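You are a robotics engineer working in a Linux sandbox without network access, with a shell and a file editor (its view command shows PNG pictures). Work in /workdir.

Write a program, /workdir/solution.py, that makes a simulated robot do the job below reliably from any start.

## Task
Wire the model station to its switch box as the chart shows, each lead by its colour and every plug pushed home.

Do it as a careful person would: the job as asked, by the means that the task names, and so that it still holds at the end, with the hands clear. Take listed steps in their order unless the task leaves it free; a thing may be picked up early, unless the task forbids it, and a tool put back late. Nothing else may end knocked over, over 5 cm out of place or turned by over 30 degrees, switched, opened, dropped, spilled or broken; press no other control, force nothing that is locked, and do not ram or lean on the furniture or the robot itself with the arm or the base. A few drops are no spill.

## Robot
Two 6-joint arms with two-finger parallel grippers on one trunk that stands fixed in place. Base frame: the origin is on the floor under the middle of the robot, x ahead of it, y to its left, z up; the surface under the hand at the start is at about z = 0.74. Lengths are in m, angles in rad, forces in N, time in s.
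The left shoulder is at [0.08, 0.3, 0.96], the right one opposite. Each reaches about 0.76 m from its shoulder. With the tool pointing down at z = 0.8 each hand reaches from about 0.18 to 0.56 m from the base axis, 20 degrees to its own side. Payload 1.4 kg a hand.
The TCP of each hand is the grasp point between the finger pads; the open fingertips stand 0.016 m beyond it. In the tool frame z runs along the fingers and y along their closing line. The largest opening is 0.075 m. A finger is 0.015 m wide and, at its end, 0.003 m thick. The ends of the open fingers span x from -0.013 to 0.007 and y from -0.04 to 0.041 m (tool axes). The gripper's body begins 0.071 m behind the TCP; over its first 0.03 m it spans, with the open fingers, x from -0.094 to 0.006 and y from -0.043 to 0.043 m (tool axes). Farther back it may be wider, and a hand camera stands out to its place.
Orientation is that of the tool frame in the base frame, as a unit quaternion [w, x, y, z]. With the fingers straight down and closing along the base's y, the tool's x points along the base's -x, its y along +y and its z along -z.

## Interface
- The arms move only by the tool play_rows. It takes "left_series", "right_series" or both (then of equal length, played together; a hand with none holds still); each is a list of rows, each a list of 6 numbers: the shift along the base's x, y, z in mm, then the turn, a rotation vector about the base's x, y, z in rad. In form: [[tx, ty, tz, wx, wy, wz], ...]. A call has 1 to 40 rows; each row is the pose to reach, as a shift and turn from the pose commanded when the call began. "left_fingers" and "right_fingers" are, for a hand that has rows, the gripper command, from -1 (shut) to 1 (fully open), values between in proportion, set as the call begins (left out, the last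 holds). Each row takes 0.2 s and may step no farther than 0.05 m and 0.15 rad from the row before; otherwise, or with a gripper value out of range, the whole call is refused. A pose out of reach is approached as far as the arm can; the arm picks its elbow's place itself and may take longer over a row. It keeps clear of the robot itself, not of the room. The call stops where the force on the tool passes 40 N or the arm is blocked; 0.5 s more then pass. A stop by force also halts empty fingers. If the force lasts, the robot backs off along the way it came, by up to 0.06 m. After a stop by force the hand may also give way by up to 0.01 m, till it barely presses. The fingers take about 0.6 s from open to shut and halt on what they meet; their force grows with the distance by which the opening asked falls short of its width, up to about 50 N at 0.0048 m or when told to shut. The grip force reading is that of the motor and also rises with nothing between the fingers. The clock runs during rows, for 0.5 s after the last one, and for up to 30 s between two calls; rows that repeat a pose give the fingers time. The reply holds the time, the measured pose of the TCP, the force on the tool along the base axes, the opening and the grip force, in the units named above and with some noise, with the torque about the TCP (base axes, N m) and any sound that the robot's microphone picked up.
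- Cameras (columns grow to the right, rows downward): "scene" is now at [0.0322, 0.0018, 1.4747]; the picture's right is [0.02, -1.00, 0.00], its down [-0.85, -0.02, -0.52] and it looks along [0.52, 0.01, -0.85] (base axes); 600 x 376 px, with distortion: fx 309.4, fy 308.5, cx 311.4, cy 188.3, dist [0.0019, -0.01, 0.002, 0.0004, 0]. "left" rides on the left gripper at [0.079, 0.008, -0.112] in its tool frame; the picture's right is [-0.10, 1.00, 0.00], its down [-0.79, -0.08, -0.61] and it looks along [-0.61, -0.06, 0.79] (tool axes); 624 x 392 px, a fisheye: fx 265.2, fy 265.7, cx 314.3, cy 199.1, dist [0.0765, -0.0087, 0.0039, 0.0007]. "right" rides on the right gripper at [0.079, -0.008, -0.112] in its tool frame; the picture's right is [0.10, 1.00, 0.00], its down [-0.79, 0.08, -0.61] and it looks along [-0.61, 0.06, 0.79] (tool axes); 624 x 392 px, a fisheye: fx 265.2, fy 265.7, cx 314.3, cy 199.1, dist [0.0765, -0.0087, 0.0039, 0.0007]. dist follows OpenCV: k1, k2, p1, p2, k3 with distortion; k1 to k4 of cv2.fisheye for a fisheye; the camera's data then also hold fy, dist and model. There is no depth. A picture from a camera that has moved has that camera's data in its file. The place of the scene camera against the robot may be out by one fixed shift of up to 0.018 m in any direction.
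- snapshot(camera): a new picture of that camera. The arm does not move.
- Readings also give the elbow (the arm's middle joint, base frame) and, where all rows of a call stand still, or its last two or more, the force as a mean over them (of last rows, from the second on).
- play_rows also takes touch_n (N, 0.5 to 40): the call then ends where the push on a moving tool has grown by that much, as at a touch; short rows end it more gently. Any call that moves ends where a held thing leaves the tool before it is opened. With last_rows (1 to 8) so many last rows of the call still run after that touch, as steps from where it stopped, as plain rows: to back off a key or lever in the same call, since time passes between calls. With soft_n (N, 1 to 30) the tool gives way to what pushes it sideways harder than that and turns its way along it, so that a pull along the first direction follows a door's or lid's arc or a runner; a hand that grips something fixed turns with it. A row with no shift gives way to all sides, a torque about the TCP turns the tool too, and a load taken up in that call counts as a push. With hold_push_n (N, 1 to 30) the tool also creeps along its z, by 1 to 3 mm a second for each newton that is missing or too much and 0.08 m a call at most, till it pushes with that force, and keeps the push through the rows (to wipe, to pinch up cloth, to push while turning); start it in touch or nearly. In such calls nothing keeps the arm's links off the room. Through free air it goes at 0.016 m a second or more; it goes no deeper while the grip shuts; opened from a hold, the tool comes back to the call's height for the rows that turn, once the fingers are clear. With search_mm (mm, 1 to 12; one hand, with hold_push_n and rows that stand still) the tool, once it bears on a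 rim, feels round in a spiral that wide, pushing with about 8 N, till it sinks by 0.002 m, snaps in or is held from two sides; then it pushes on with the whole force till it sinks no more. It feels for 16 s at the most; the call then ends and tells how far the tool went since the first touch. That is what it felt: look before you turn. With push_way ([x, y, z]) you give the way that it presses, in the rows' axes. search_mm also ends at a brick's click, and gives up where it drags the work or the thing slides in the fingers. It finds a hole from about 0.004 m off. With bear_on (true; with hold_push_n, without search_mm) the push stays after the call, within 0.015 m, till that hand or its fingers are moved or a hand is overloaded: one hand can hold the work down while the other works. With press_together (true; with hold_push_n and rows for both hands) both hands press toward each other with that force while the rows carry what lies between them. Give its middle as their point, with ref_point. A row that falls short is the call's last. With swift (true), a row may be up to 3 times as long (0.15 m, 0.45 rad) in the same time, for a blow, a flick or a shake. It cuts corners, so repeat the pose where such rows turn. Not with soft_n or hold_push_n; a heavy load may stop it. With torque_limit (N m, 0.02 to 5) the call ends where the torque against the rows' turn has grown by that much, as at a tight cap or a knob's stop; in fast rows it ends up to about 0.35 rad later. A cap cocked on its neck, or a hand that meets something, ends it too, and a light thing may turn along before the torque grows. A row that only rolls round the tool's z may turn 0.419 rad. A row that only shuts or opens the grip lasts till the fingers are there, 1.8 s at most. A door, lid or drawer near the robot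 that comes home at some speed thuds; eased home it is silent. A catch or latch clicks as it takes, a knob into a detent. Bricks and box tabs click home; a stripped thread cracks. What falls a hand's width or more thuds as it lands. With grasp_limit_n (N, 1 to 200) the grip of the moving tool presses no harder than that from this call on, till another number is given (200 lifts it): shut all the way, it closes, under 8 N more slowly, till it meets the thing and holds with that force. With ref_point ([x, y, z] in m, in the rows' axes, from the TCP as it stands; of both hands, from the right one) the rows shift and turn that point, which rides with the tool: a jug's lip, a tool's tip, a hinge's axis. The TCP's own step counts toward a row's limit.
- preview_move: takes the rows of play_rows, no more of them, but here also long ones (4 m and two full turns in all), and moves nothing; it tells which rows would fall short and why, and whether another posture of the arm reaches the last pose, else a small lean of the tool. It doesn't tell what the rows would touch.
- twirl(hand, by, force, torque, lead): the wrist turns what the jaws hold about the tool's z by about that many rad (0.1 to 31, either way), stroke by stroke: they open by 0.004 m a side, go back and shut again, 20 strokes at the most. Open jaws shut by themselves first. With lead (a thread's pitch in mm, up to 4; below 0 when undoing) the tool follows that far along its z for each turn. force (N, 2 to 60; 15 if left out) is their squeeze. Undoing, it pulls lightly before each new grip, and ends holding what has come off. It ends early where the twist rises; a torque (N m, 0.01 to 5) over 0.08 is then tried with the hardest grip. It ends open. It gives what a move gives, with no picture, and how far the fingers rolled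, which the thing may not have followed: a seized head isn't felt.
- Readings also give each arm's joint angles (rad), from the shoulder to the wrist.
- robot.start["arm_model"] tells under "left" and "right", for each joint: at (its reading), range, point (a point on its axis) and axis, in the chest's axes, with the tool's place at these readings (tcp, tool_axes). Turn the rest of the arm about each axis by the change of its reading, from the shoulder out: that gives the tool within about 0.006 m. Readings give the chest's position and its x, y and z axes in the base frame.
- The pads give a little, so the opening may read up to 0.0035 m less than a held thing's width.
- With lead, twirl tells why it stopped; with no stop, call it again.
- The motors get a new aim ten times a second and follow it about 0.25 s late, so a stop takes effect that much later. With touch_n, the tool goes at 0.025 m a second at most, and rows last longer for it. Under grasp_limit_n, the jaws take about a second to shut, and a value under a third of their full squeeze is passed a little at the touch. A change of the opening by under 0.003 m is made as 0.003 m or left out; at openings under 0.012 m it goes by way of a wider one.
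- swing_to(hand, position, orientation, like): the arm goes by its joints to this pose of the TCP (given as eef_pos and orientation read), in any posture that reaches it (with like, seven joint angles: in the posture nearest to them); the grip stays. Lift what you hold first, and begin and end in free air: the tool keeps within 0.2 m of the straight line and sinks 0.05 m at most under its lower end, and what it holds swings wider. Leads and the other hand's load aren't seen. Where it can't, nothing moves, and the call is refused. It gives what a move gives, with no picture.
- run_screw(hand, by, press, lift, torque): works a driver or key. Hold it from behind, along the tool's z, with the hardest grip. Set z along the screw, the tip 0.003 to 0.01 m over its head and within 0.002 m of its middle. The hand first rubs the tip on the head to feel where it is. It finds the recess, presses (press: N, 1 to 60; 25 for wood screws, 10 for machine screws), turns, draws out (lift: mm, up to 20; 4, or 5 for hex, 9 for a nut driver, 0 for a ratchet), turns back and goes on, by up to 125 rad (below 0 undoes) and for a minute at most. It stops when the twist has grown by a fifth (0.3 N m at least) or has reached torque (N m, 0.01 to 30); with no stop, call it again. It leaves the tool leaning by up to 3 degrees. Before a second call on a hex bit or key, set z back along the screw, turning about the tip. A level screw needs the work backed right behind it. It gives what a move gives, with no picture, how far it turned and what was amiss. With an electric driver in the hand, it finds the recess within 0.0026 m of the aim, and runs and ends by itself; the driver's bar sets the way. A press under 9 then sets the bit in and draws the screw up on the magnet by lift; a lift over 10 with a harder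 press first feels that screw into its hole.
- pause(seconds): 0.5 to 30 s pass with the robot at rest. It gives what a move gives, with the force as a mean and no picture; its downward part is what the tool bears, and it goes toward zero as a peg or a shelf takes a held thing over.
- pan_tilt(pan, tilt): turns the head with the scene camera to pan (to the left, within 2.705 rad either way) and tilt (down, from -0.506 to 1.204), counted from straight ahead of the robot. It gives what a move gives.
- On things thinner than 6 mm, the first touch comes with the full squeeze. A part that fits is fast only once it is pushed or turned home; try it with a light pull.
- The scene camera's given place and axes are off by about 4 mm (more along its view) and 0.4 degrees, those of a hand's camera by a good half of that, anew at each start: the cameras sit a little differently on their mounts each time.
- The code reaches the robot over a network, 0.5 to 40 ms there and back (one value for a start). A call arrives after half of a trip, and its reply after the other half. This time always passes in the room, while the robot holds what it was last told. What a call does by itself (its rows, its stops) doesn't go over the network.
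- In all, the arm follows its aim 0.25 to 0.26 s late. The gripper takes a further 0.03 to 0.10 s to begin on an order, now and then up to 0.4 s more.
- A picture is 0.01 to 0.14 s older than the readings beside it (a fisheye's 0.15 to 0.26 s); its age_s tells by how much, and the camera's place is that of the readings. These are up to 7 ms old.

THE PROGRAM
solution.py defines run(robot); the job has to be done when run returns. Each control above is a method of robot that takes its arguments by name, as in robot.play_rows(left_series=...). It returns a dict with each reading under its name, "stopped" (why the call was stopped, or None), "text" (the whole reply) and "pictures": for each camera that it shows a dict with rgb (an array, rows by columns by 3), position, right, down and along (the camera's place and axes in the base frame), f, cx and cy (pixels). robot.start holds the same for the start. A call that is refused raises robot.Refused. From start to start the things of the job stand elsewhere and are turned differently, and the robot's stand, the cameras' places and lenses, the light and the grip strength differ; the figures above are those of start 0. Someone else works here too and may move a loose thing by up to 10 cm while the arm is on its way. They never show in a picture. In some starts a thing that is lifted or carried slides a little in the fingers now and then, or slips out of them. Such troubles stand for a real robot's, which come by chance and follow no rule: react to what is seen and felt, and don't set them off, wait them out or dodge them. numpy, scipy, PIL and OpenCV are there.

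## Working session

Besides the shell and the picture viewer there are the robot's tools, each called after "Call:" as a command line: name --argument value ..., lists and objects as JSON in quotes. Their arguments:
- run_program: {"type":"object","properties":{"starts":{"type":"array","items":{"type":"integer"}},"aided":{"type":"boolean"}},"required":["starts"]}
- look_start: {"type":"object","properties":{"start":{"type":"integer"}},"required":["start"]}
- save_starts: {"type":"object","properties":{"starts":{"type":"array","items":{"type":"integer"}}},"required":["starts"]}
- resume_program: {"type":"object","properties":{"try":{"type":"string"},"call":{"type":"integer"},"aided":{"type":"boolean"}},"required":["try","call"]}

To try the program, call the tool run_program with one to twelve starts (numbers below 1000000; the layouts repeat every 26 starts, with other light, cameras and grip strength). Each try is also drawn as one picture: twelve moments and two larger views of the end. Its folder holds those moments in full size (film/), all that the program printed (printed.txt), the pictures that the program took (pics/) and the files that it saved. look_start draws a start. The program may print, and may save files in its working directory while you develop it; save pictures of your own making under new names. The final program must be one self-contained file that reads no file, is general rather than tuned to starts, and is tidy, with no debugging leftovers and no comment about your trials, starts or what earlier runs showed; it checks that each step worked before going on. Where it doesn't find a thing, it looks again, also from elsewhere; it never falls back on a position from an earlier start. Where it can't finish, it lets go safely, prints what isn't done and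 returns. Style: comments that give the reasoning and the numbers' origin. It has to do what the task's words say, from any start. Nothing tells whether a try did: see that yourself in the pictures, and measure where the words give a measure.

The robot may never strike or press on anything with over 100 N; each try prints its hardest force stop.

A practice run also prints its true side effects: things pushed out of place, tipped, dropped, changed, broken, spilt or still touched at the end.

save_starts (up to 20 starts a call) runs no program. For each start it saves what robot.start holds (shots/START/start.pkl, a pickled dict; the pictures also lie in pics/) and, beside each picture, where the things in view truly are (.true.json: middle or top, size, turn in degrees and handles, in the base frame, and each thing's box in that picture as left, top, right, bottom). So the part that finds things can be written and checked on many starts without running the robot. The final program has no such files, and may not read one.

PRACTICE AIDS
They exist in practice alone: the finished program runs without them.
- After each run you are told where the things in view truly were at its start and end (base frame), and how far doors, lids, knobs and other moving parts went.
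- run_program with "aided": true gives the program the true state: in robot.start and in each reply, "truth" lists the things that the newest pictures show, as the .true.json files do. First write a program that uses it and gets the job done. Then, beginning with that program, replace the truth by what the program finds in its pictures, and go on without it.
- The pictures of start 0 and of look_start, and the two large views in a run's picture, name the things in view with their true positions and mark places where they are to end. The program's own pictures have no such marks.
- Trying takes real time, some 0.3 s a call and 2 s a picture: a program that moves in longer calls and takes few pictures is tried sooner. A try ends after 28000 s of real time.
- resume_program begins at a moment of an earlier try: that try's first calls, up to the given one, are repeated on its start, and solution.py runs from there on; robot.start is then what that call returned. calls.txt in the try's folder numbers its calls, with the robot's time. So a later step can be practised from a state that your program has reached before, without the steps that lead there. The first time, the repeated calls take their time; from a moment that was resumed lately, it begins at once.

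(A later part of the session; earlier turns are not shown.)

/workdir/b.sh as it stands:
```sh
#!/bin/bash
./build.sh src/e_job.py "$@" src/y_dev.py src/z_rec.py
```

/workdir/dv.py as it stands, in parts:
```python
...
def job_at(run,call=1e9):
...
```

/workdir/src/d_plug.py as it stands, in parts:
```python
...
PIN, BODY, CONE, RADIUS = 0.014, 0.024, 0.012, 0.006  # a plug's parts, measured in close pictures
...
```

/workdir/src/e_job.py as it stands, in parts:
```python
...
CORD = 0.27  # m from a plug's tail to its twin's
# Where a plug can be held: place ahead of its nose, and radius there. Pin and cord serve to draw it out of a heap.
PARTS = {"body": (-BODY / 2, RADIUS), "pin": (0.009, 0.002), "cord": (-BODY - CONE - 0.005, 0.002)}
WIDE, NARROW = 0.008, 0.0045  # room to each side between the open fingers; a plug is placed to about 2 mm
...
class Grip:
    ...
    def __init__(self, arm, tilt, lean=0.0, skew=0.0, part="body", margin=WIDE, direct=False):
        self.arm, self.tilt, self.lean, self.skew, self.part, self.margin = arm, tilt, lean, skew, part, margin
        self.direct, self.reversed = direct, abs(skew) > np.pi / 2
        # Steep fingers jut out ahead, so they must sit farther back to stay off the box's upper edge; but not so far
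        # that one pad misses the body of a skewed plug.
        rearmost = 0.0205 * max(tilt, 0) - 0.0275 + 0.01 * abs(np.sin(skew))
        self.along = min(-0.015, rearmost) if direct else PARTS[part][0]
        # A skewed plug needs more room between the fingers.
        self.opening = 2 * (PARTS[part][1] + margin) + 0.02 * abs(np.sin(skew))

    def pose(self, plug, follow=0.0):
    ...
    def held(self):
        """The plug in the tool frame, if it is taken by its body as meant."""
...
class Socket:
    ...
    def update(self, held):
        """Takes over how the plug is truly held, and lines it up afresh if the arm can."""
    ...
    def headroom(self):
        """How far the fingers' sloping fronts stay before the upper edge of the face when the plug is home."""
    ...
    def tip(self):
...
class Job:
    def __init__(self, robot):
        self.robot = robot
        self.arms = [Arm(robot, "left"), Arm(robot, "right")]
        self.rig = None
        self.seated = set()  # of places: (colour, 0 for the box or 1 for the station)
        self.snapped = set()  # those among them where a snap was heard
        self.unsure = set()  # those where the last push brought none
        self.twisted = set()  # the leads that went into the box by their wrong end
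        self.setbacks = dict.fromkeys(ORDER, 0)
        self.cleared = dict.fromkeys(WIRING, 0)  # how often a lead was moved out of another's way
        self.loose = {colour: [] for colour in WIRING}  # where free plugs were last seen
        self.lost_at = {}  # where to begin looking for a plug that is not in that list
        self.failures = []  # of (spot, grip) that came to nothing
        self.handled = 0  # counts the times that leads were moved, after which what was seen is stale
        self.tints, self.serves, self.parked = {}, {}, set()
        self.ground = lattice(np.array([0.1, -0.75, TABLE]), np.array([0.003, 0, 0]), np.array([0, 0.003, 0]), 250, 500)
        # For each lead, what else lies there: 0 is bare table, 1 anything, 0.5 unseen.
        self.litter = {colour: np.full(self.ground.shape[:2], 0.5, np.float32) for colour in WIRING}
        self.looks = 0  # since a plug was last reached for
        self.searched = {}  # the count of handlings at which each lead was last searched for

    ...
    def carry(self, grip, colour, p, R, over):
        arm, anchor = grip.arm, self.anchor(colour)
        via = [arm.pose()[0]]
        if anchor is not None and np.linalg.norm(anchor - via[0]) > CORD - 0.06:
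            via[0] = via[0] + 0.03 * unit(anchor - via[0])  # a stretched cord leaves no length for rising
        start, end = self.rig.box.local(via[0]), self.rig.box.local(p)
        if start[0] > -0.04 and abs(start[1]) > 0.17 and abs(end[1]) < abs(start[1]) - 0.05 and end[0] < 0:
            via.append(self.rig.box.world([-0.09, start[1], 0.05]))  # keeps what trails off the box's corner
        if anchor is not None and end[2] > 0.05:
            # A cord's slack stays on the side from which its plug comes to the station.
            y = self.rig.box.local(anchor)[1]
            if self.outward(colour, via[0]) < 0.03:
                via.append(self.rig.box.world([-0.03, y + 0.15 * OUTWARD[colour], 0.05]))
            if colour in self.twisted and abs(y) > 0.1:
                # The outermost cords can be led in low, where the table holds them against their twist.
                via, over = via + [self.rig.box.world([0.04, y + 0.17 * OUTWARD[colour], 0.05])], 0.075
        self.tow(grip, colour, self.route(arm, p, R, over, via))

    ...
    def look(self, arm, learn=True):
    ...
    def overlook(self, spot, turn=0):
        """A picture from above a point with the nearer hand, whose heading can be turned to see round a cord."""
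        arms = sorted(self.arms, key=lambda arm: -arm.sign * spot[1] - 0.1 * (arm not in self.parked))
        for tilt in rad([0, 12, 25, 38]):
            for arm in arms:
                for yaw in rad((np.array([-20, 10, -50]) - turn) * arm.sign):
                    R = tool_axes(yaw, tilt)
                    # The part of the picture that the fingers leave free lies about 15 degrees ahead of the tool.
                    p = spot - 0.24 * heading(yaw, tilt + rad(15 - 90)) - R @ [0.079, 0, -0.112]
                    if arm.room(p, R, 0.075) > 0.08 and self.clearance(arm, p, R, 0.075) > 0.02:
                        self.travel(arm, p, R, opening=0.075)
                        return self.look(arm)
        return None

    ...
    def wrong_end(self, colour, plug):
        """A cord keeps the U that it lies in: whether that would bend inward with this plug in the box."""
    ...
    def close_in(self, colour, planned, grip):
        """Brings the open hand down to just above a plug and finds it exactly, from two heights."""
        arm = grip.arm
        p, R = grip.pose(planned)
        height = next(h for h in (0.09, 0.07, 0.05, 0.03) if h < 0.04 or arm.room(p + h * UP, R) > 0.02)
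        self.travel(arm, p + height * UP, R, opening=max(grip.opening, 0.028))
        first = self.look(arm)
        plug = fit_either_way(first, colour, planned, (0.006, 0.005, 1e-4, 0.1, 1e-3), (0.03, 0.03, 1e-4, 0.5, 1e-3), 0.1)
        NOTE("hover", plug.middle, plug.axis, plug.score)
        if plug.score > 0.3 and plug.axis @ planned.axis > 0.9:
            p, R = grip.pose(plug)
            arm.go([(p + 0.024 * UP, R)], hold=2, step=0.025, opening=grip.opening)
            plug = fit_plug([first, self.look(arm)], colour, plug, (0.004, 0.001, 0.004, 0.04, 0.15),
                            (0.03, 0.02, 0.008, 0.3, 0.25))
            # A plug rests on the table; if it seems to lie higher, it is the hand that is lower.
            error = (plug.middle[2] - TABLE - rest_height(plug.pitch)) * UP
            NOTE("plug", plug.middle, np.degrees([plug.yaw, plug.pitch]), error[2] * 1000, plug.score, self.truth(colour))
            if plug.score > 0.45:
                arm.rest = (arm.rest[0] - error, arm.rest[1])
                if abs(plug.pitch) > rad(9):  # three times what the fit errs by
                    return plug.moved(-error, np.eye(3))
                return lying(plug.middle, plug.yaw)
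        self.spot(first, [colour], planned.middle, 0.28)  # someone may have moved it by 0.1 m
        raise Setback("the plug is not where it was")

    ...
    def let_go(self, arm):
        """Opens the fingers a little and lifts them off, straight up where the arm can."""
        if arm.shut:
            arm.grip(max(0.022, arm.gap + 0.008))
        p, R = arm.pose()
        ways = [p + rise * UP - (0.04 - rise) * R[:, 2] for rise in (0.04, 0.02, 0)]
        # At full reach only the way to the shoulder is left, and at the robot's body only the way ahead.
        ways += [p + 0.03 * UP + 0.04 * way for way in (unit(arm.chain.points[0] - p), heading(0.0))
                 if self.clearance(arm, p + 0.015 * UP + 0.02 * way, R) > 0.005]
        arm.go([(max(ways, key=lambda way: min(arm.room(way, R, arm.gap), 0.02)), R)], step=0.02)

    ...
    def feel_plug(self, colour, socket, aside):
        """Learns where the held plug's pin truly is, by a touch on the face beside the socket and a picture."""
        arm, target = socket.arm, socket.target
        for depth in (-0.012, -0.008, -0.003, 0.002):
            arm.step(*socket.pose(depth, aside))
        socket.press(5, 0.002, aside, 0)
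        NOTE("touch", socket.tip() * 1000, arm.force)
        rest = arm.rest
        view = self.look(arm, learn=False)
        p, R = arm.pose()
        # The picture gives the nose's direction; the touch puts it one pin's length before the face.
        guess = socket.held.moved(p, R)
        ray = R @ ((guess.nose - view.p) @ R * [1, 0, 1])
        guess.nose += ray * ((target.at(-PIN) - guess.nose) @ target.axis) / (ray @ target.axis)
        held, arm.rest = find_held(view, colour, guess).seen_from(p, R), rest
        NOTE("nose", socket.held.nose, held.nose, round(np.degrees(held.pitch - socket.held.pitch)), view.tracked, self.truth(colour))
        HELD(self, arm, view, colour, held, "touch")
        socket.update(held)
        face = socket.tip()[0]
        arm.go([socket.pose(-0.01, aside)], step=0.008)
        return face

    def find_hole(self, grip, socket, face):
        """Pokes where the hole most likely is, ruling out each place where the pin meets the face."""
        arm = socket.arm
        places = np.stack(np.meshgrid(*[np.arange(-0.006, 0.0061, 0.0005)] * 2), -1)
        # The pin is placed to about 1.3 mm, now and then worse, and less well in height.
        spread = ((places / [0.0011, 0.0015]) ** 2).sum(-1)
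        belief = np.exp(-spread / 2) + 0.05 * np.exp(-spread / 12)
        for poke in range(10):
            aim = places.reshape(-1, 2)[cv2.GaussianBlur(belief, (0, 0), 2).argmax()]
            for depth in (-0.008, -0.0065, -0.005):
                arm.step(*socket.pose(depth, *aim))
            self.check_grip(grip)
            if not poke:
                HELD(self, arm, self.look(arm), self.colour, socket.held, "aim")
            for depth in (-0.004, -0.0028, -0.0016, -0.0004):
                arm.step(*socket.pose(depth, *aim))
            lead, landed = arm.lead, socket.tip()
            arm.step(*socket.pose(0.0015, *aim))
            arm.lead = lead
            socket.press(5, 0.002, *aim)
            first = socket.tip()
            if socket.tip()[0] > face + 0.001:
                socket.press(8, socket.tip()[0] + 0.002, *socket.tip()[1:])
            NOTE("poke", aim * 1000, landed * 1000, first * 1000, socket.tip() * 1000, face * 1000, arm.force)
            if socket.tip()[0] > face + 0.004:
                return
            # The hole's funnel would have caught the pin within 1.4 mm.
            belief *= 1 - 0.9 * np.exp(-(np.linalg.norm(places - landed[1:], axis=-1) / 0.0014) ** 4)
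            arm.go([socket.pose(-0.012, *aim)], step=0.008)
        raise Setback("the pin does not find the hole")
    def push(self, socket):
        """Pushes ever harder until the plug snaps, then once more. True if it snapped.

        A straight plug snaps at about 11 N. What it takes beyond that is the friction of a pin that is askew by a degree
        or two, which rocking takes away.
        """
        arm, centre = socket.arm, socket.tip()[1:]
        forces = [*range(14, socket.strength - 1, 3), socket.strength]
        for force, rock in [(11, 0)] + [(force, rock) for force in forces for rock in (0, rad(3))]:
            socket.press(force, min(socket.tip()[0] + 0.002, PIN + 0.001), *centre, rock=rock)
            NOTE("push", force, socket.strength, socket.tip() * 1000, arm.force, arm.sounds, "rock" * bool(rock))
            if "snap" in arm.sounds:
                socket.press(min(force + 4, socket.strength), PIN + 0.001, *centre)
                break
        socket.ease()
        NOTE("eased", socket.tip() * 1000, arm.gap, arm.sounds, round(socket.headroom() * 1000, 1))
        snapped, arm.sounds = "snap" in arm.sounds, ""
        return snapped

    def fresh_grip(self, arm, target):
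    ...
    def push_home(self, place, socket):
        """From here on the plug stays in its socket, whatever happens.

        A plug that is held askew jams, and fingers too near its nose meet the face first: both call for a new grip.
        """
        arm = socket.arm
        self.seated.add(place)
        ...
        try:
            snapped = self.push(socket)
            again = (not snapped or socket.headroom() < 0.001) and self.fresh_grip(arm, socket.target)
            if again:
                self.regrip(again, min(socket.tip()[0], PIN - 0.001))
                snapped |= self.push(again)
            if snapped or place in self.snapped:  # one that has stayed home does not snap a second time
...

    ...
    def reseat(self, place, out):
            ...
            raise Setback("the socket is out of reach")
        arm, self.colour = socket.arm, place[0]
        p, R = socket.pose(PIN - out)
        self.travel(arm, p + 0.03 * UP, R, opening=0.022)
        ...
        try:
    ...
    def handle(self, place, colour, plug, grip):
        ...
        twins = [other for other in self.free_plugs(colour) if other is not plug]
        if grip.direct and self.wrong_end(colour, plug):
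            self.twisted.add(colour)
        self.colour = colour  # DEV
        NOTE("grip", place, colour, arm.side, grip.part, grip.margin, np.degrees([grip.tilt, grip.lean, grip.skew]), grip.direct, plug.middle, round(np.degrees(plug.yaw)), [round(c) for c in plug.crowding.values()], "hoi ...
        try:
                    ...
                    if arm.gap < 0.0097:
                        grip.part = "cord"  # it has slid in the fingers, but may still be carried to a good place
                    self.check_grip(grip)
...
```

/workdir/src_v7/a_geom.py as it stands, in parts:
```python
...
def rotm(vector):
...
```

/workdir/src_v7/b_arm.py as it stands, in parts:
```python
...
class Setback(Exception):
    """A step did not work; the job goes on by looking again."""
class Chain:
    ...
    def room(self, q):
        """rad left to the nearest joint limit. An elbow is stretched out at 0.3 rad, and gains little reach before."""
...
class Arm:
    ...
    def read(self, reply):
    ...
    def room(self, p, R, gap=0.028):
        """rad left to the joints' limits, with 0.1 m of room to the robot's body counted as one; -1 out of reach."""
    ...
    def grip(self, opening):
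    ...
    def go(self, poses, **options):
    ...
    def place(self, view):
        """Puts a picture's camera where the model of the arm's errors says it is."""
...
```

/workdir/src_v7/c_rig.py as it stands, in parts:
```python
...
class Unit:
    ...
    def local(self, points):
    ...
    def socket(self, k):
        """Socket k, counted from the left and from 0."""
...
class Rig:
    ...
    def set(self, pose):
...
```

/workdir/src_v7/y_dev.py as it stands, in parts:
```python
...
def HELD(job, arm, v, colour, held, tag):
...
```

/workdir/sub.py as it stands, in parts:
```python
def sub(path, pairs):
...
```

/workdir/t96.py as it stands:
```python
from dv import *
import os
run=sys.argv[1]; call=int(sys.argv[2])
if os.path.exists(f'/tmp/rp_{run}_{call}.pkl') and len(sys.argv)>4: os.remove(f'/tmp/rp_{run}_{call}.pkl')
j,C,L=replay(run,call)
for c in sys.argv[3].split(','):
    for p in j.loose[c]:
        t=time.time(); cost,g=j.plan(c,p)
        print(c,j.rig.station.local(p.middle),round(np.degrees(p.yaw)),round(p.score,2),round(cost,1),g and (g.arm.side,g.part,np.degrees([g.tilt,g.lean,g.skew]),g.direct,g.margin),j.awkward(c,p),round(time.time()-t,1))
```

```bash
cd /workdir && cat > t103.py <<'E'
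from dv import *
import re
for d in sorted(sum((glob.glob(f'runs/{a}_*') for a in sys.argv[1:]),[])):
    lines=open(d+'/dev.txt').read().split('\n'); held=None; C=None
    for s in lines:
        m=re.match(r'(\d+) grip \((\w+) (\d)\) (\w+) (\w+) (\w+)',s)
        if m: g=m; held=None; hoist='hoist' in s
        m=re.match(r'(\d+) held',s)
        if m: held=int(m[1])
        if ' push ' in s: held=None
        m=re.match(r'!(\d+) .*(do not hold|caught)',s)
        if m and held:
            if C is None: j,C,L=job_at(d[5:])
            side=g[5]; k=next((i for i in range(held,int(m[1])) if C[i][2].get(side+'_finger_gap',1)<(0.0097 if g[6]=='body' else .001)),int(m[1])-1)
            r=C[k][2]
            print(d[5:],k,g[2]+g[3],g[4],g[6],'hoist'*hoist,m[2],'dt',round(r['time_s']-C[held-1][2]['time_s'],1),'from',j.rig.box.local(np.array(C[held-1][2][side+'_eef_pos'])).round(2),'at',j.rig.box.local(np.array(r[side+'_eef_pos'])).round(2),r[side+'_finger_gap']); held=None
E
python t103.py 019 020 021 022; grep -n "def near" -A16 src/b_arm.py; grep -n "def move" -A10 src/b_arm.py
```

```text
019_start34 894 blue1 blue cord  caught dt 11.4 from [-0.06  0.16  0.04] at [-0.06  0.16  0.06] 0.0041
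020_start71 1111 green1 green body  caught dt 8.4 from [-0.01  0.24  0.04] at [0.03 0.13 0.1 ] 0.0108
020_start71 1292 green1 green body  caught dt 13.2 from [-0.06  0.24  0.04] at [0.03 0.05 0.1 ] 0.0108
020_start71 1333 green1 green body  caught dt 13.0 from [-0.07  0.19  0.04] at [0.03 0.04 0.1 ] 0.0111
020_start71 1373 green1 green body  caught dt 9.8 from [-0.08  0.05  0.04] at [0.01 0.01 0.1 ] 0.0108
020_start71 1451 green1 green pin  caught dt 5.1 from [-0.04 -0.04  0.05] at [-0.04 -0.05  0.06] 0.0108
020_start71 1545 green1 green body  caught dt 24.6 from [-0.07  0.01  0.04] at [ 0.06 -0.    0.08] 0.0108
021_start15 642 yellow0 yellow body hoist caught dt 5.5 from [-0.05  0.2   0.03] at [-0.04  0.2   0.11] 0.0112
021_start24 799 blue0 blue body hoist do not hold dt 28.7 from [0.25 0.31 0.04] at [-0.05  0.02  0.03] 0.0096
022_start107 461 orange1 orange body  do not hold dt 33.0 from [-0.07 -0.22  0.04] at [ 0.06 -0.2   0.07] 0.0
244:    def near(self, p, R):
245-        q = self.angles(p, R, self.q)
246-        if q is None:
247-            raise Setback("out of reach")
248-        return q
249-
250-    def step(self, p, R):
251-        """A small move. Friction stops the joints short, so the command learns to lead by most of what is missed."""
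252-        goal, lead = self.near(p, R), self.lead
253-        self.move([goal + lead], step=0.012)
254-        self.lead = np.clip(lead + 0.7 * (goal - self.q), -0.02, 0.02)
255-
256-    def settle(self, p, R, within=0.0008):
257-        for _ in range(5):
258-            self.step(p, R)
259-            if np.linalg.norm(self.pose()[0] - p) < within:
260-                break
209:    def move(self, commands, **options):
210-        """A move through free air, which nothing should stop or hold back."""
211-        self.bend = np.zeros(6)
212-        if not self.play(commands, **options):
213-            raise Setback("the arm was stopped")
214-        self.lead = np.clip(0.7 * (self.command - self.q), -0.02, 0.02)
215-
216-    def lag(self):
217-        return np.linalg.norm(self.chain.pose(self.command)[0] - self.chain.pose(self.q)[0])
218-
219-    def grip(self, opening):
```

```bash
cd /workdir && python - <<'E'
from sub import *
P='src/e_job.py'
sub(P,[
('''# Where a plug can be held: place ahead of its nose, and radius there. Pin and cord serve to draw it out of a heap.
PARTS = {"body": (-BODY / 2, RADIUS), "pin": (0.009, 0.002), "cord": (-BODY - CONE - 0.005, 0.002)}''',
'''# Where a plug can be held: place ahead of its nose, and radius there. Pin and tail serve to draw it out of a heap.
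PARTS = {"body": (-BODY / 2, RADIUS), "pin": (0.009, 0.002), "tail": (-BODY - CONE - 0.004, 0.002)}'''),
('''        self.along = min(-0.015, rearmost) if direct else PARTS[part][0]
''','''        self.along = min(-0.015, rearmost) if direct else PARTS[part][0]
        if part == "tail":  # tilted pads reach less far ahead, and the bare cord is too thin to be felt
            self.along += 0.008 * tilt * max(np.cos(skew), 0)
'''),
('''grip.part = "cord"  # it has''','''grip.part = "tail"  # it has'''),
('''            # A plug rests on the table; if it seems to lie higher, it is the hand that is lower.''',
'''            # A plug rests on the table; if it seems to lie higher, the fit and the hand's height share the blame.'''),
('''arm.rest = (arm.rest[0] - error, arm.rest[1])''','''arm.rest = (arm.rest[0] - error / 2, arm.rest[1])'''),
('''        arm.go([(max(ways, key=lambda way: min(arm.room(way, R, arm.gap), 0.02)), R)], step=0.02)''',
'''        poses = [(way, R @ rotm([0, nod, 0])) for nod in (0, 0.15, -0.15) for way in ways]  # a nod frees a wrist at its stop
        arm.go([max(poses, key=lambda pose: min(arm.room(*pose, arm.gap), 0.02))], step=0.02)'''),
('''        socket.update(held)
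        face''','''        if (held.nose - socket.held.nose) @ held.axis > 0.007:  # the pads are then on the body's very edge
            raise Setback("the plug has slid in the fingers")
        socket.update(held)
        face'''),
('''np.arange(-0.006, 0.0061, 0.0005)''','''np.arange(-0.007, 0.0071, 0.0005)'''),
('''        spread = ((places / [0.0011, 0.0015]) ** 2).sum(-1)
        belief = np.exp(-spread / 2) + 0.05 * np.exp(-spread / 12)
        for poke in range(10):''','''        belief = sum(share * np.exp(-((places / spread) ** 2).sum(-1) / 2)
                     for share, spread in ((1, [0.0011, 0.0015]), (0.15, [0.002, 0.005])))
        for poke in range(14):'''),
('''                HELD(self, arm, self.look(arm), self.colour, socket.held, "aim")''','''                self.look(arm)'''),
('''        """Pushes ever harder until the plug snaps, then once more. True if it snapped.
''','''        """Pushes ever harder until the plug snaps, then once more. Returns the force at which it did, or None.
'''),
('''        snapped, arm.sounds = "snap" in arm.sounds, ""
        return snapped
''','''        snapped, arm.sounds = "snap" in arm.sounds, ""
        return force if snapped else None
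'''),
('''        A plug that is held askew jams, and fingers too near its nose meet the face first: both call for a new grip.
''','''        A plug that is held askew goes hard, and fingers too near its nose meet the face first. Either can leave it short,
        for the snap comes up to 2 mm before the end: both call for a new grip and a second push.
'''),
('''(not snapped or socket.headroom() < 0.001) and''','''(not snapped or snapped > 14 or socket.headroom() < 0.002) and'''),
('''snapped |= self.push(again)''','''snapped = self.push(again) or snapped'''),
('''        arm, self.colour = socket.arm, place[0]
''','''        arm = socket.arm
'''),
('''        self.colour = colour  # DEV
''',''),
('''            first = socket.tip()
''','''            first = socket.tip()  # DEV
'''),
])
E
grep -n "def rotm" -A4 src/a_geom.py; ./b.sh; python lint.py | grep -v unused; python t96.py 021_start25 56 blue new; cat build.sh; cat src/a_geom.py | head -40
```

```text
19:def rotm(vector):
20-    return cv2.Rodrigues(np.array(vector, float).reshape(3, 1))[0]
21-
22-
23-def rotv(matrix):
never used: []
blue [0.1443 0.2333 0.0061] -93 0.95 11.6 ('left', 'tail', array([35., 10.,  0.]), False, 0.008) True 2.1
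blue [0.1814 0.2369 0.006 ] -93 0.95 12.2 ('left', 'tail', array([35., 20.,  0.]), False, 0.008) True 2.0
#!/bin/bash
# usage: build.sh [extra files]
cat src/a_geom.py src/b_arm.py src/c_rig.py src/d_plug.py "$@" > solution.py
python -m py_compile solution.py
import re

import cv2
import numpy as np
from scipy.spatial.transform import Rotation

TABLE = 0.74
UP = np.array([0.0, 0.0, 1.0])
rad = np.radians


# ---------------------------------------------------------------- geometry

def unit(v):
    v = np.asarray(v, float)
    return v / np.linalg.norm(v, axis=-1, keepdims=True)


def rotm(vector):
    return cv2.Rodrigues(np.array(vector, float).reshape(3, 1))[0]


def rotv(matrix):
    return cv2.Rodrigues(np.array(matrix, float))[0].ravel()


def squared_up(columns):
    """The rotation nearest to three rounded axes."""
    u, _, vt = np.linalg.svd(np.array(columns, float).T)
    return u @ vt


def wrap(angle):
    return (angle + np.pi) % (2 * np.pi) - np.pi


def heading(yaw, pitch=0.0):
    yaw, pitch = np.broadcast_arrays(yaw, pitch)
    return np.stack([np.cos(yaw) * np.cos(pitch), np.sin(yaw) * np.cos(pitch), np.sin(pitch)], -1)
```

```bash
cd /workdir && grep -E "grip \((red|yellow) |bed \(red" runs/022_start129/dev.txt | cut -c1-130; python t67.py $(cd runs; ls -d 022_*)
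```

```text
421 grip (red 0) red left body 0.008 [25.0 0.0 0.0] True [0.2861 0.1523 0.7460] -91 (0 0 0 1 0 0) 
471 grip (red 1) red left body 0.008 [31.0 0.0 -10.0] True [0.3370 0.1442 0.7460] 2 (0 0 1 2 0 0) 
520 grip (yellow 0) yellow left body 0.008 [15.0 0.0 0.0] True [0.2499 0.1986 0.7460] -110 (0 0 0 1 0 0) 
571 grip (yellow 1) yellow left body 0.008 [35.0 0.0 0.0] True [0.3327 0.1900 0.7460] 35 (0 0 0 1 0 0) 
```

View /workdir/v/a.png

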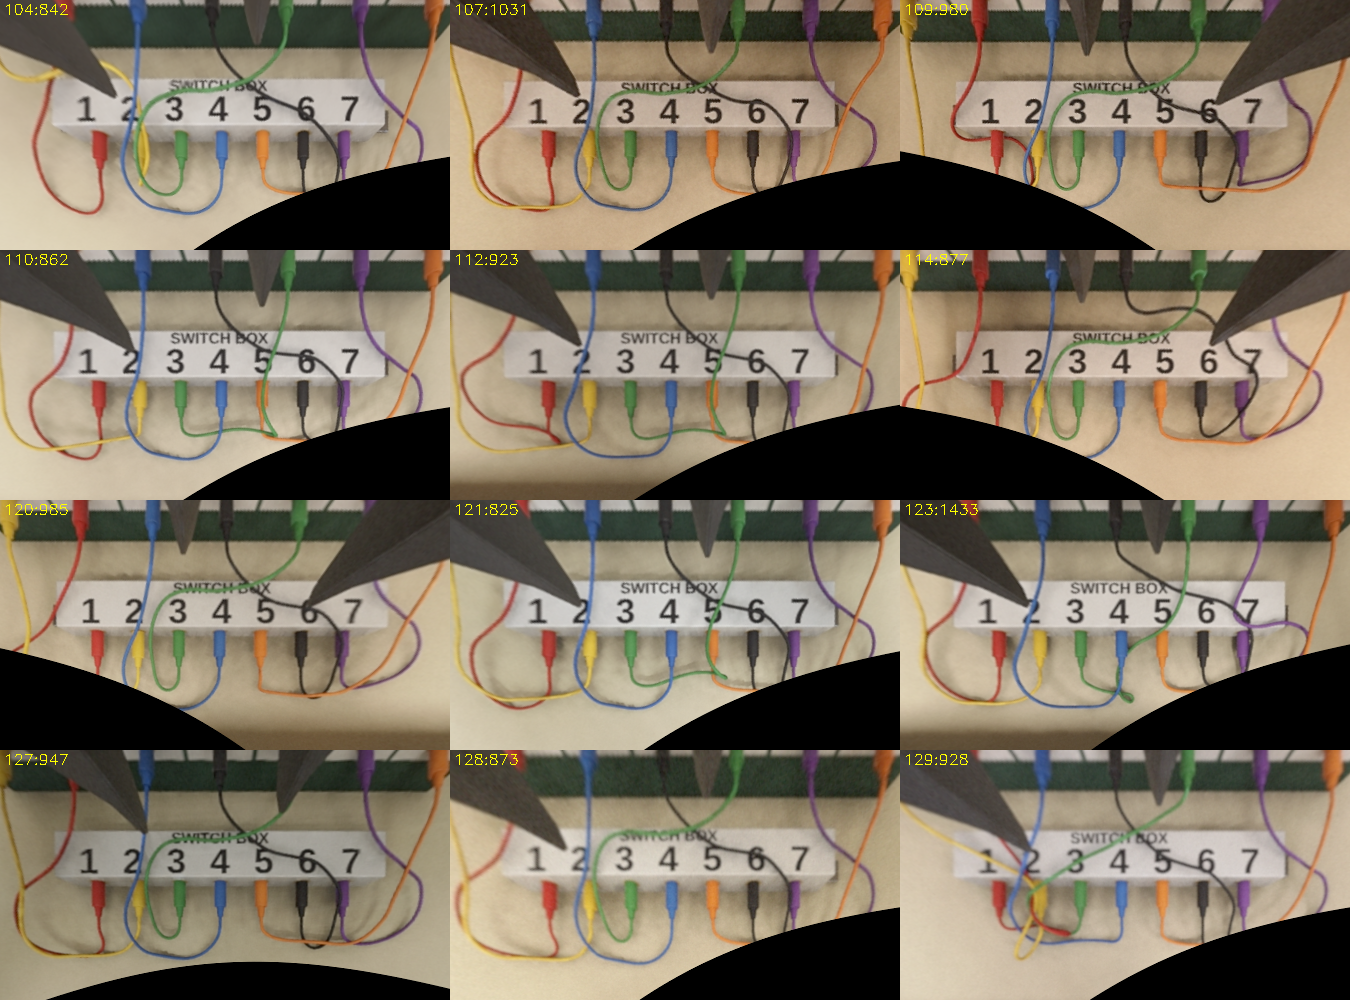

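```bash
cd /workdir && python - <<'E'
from sub import *
P='src/e_job.py'
sub(P,[
('''        self.twisted = set()  # the leads that went into the box by their wrong end
''',''),
('''            if colour in self.twisted and abs(y) > 0.1:
                # The outermost cords can be led in low, where the table holds them against their twist.''',
'''            if abs(y) > 0.1:  # the two outermost can come in low, so that a twisted cord does not flip over'''),
('''        if grip.direct and self.wrong_end(colour, plug):
            self.twisted.add(colour)
''',''),
])
E
./b.sh; python lint.py | grep -v unused; rm -rf src_v8; cp -r src src_v8
```

```text
never used: []
```

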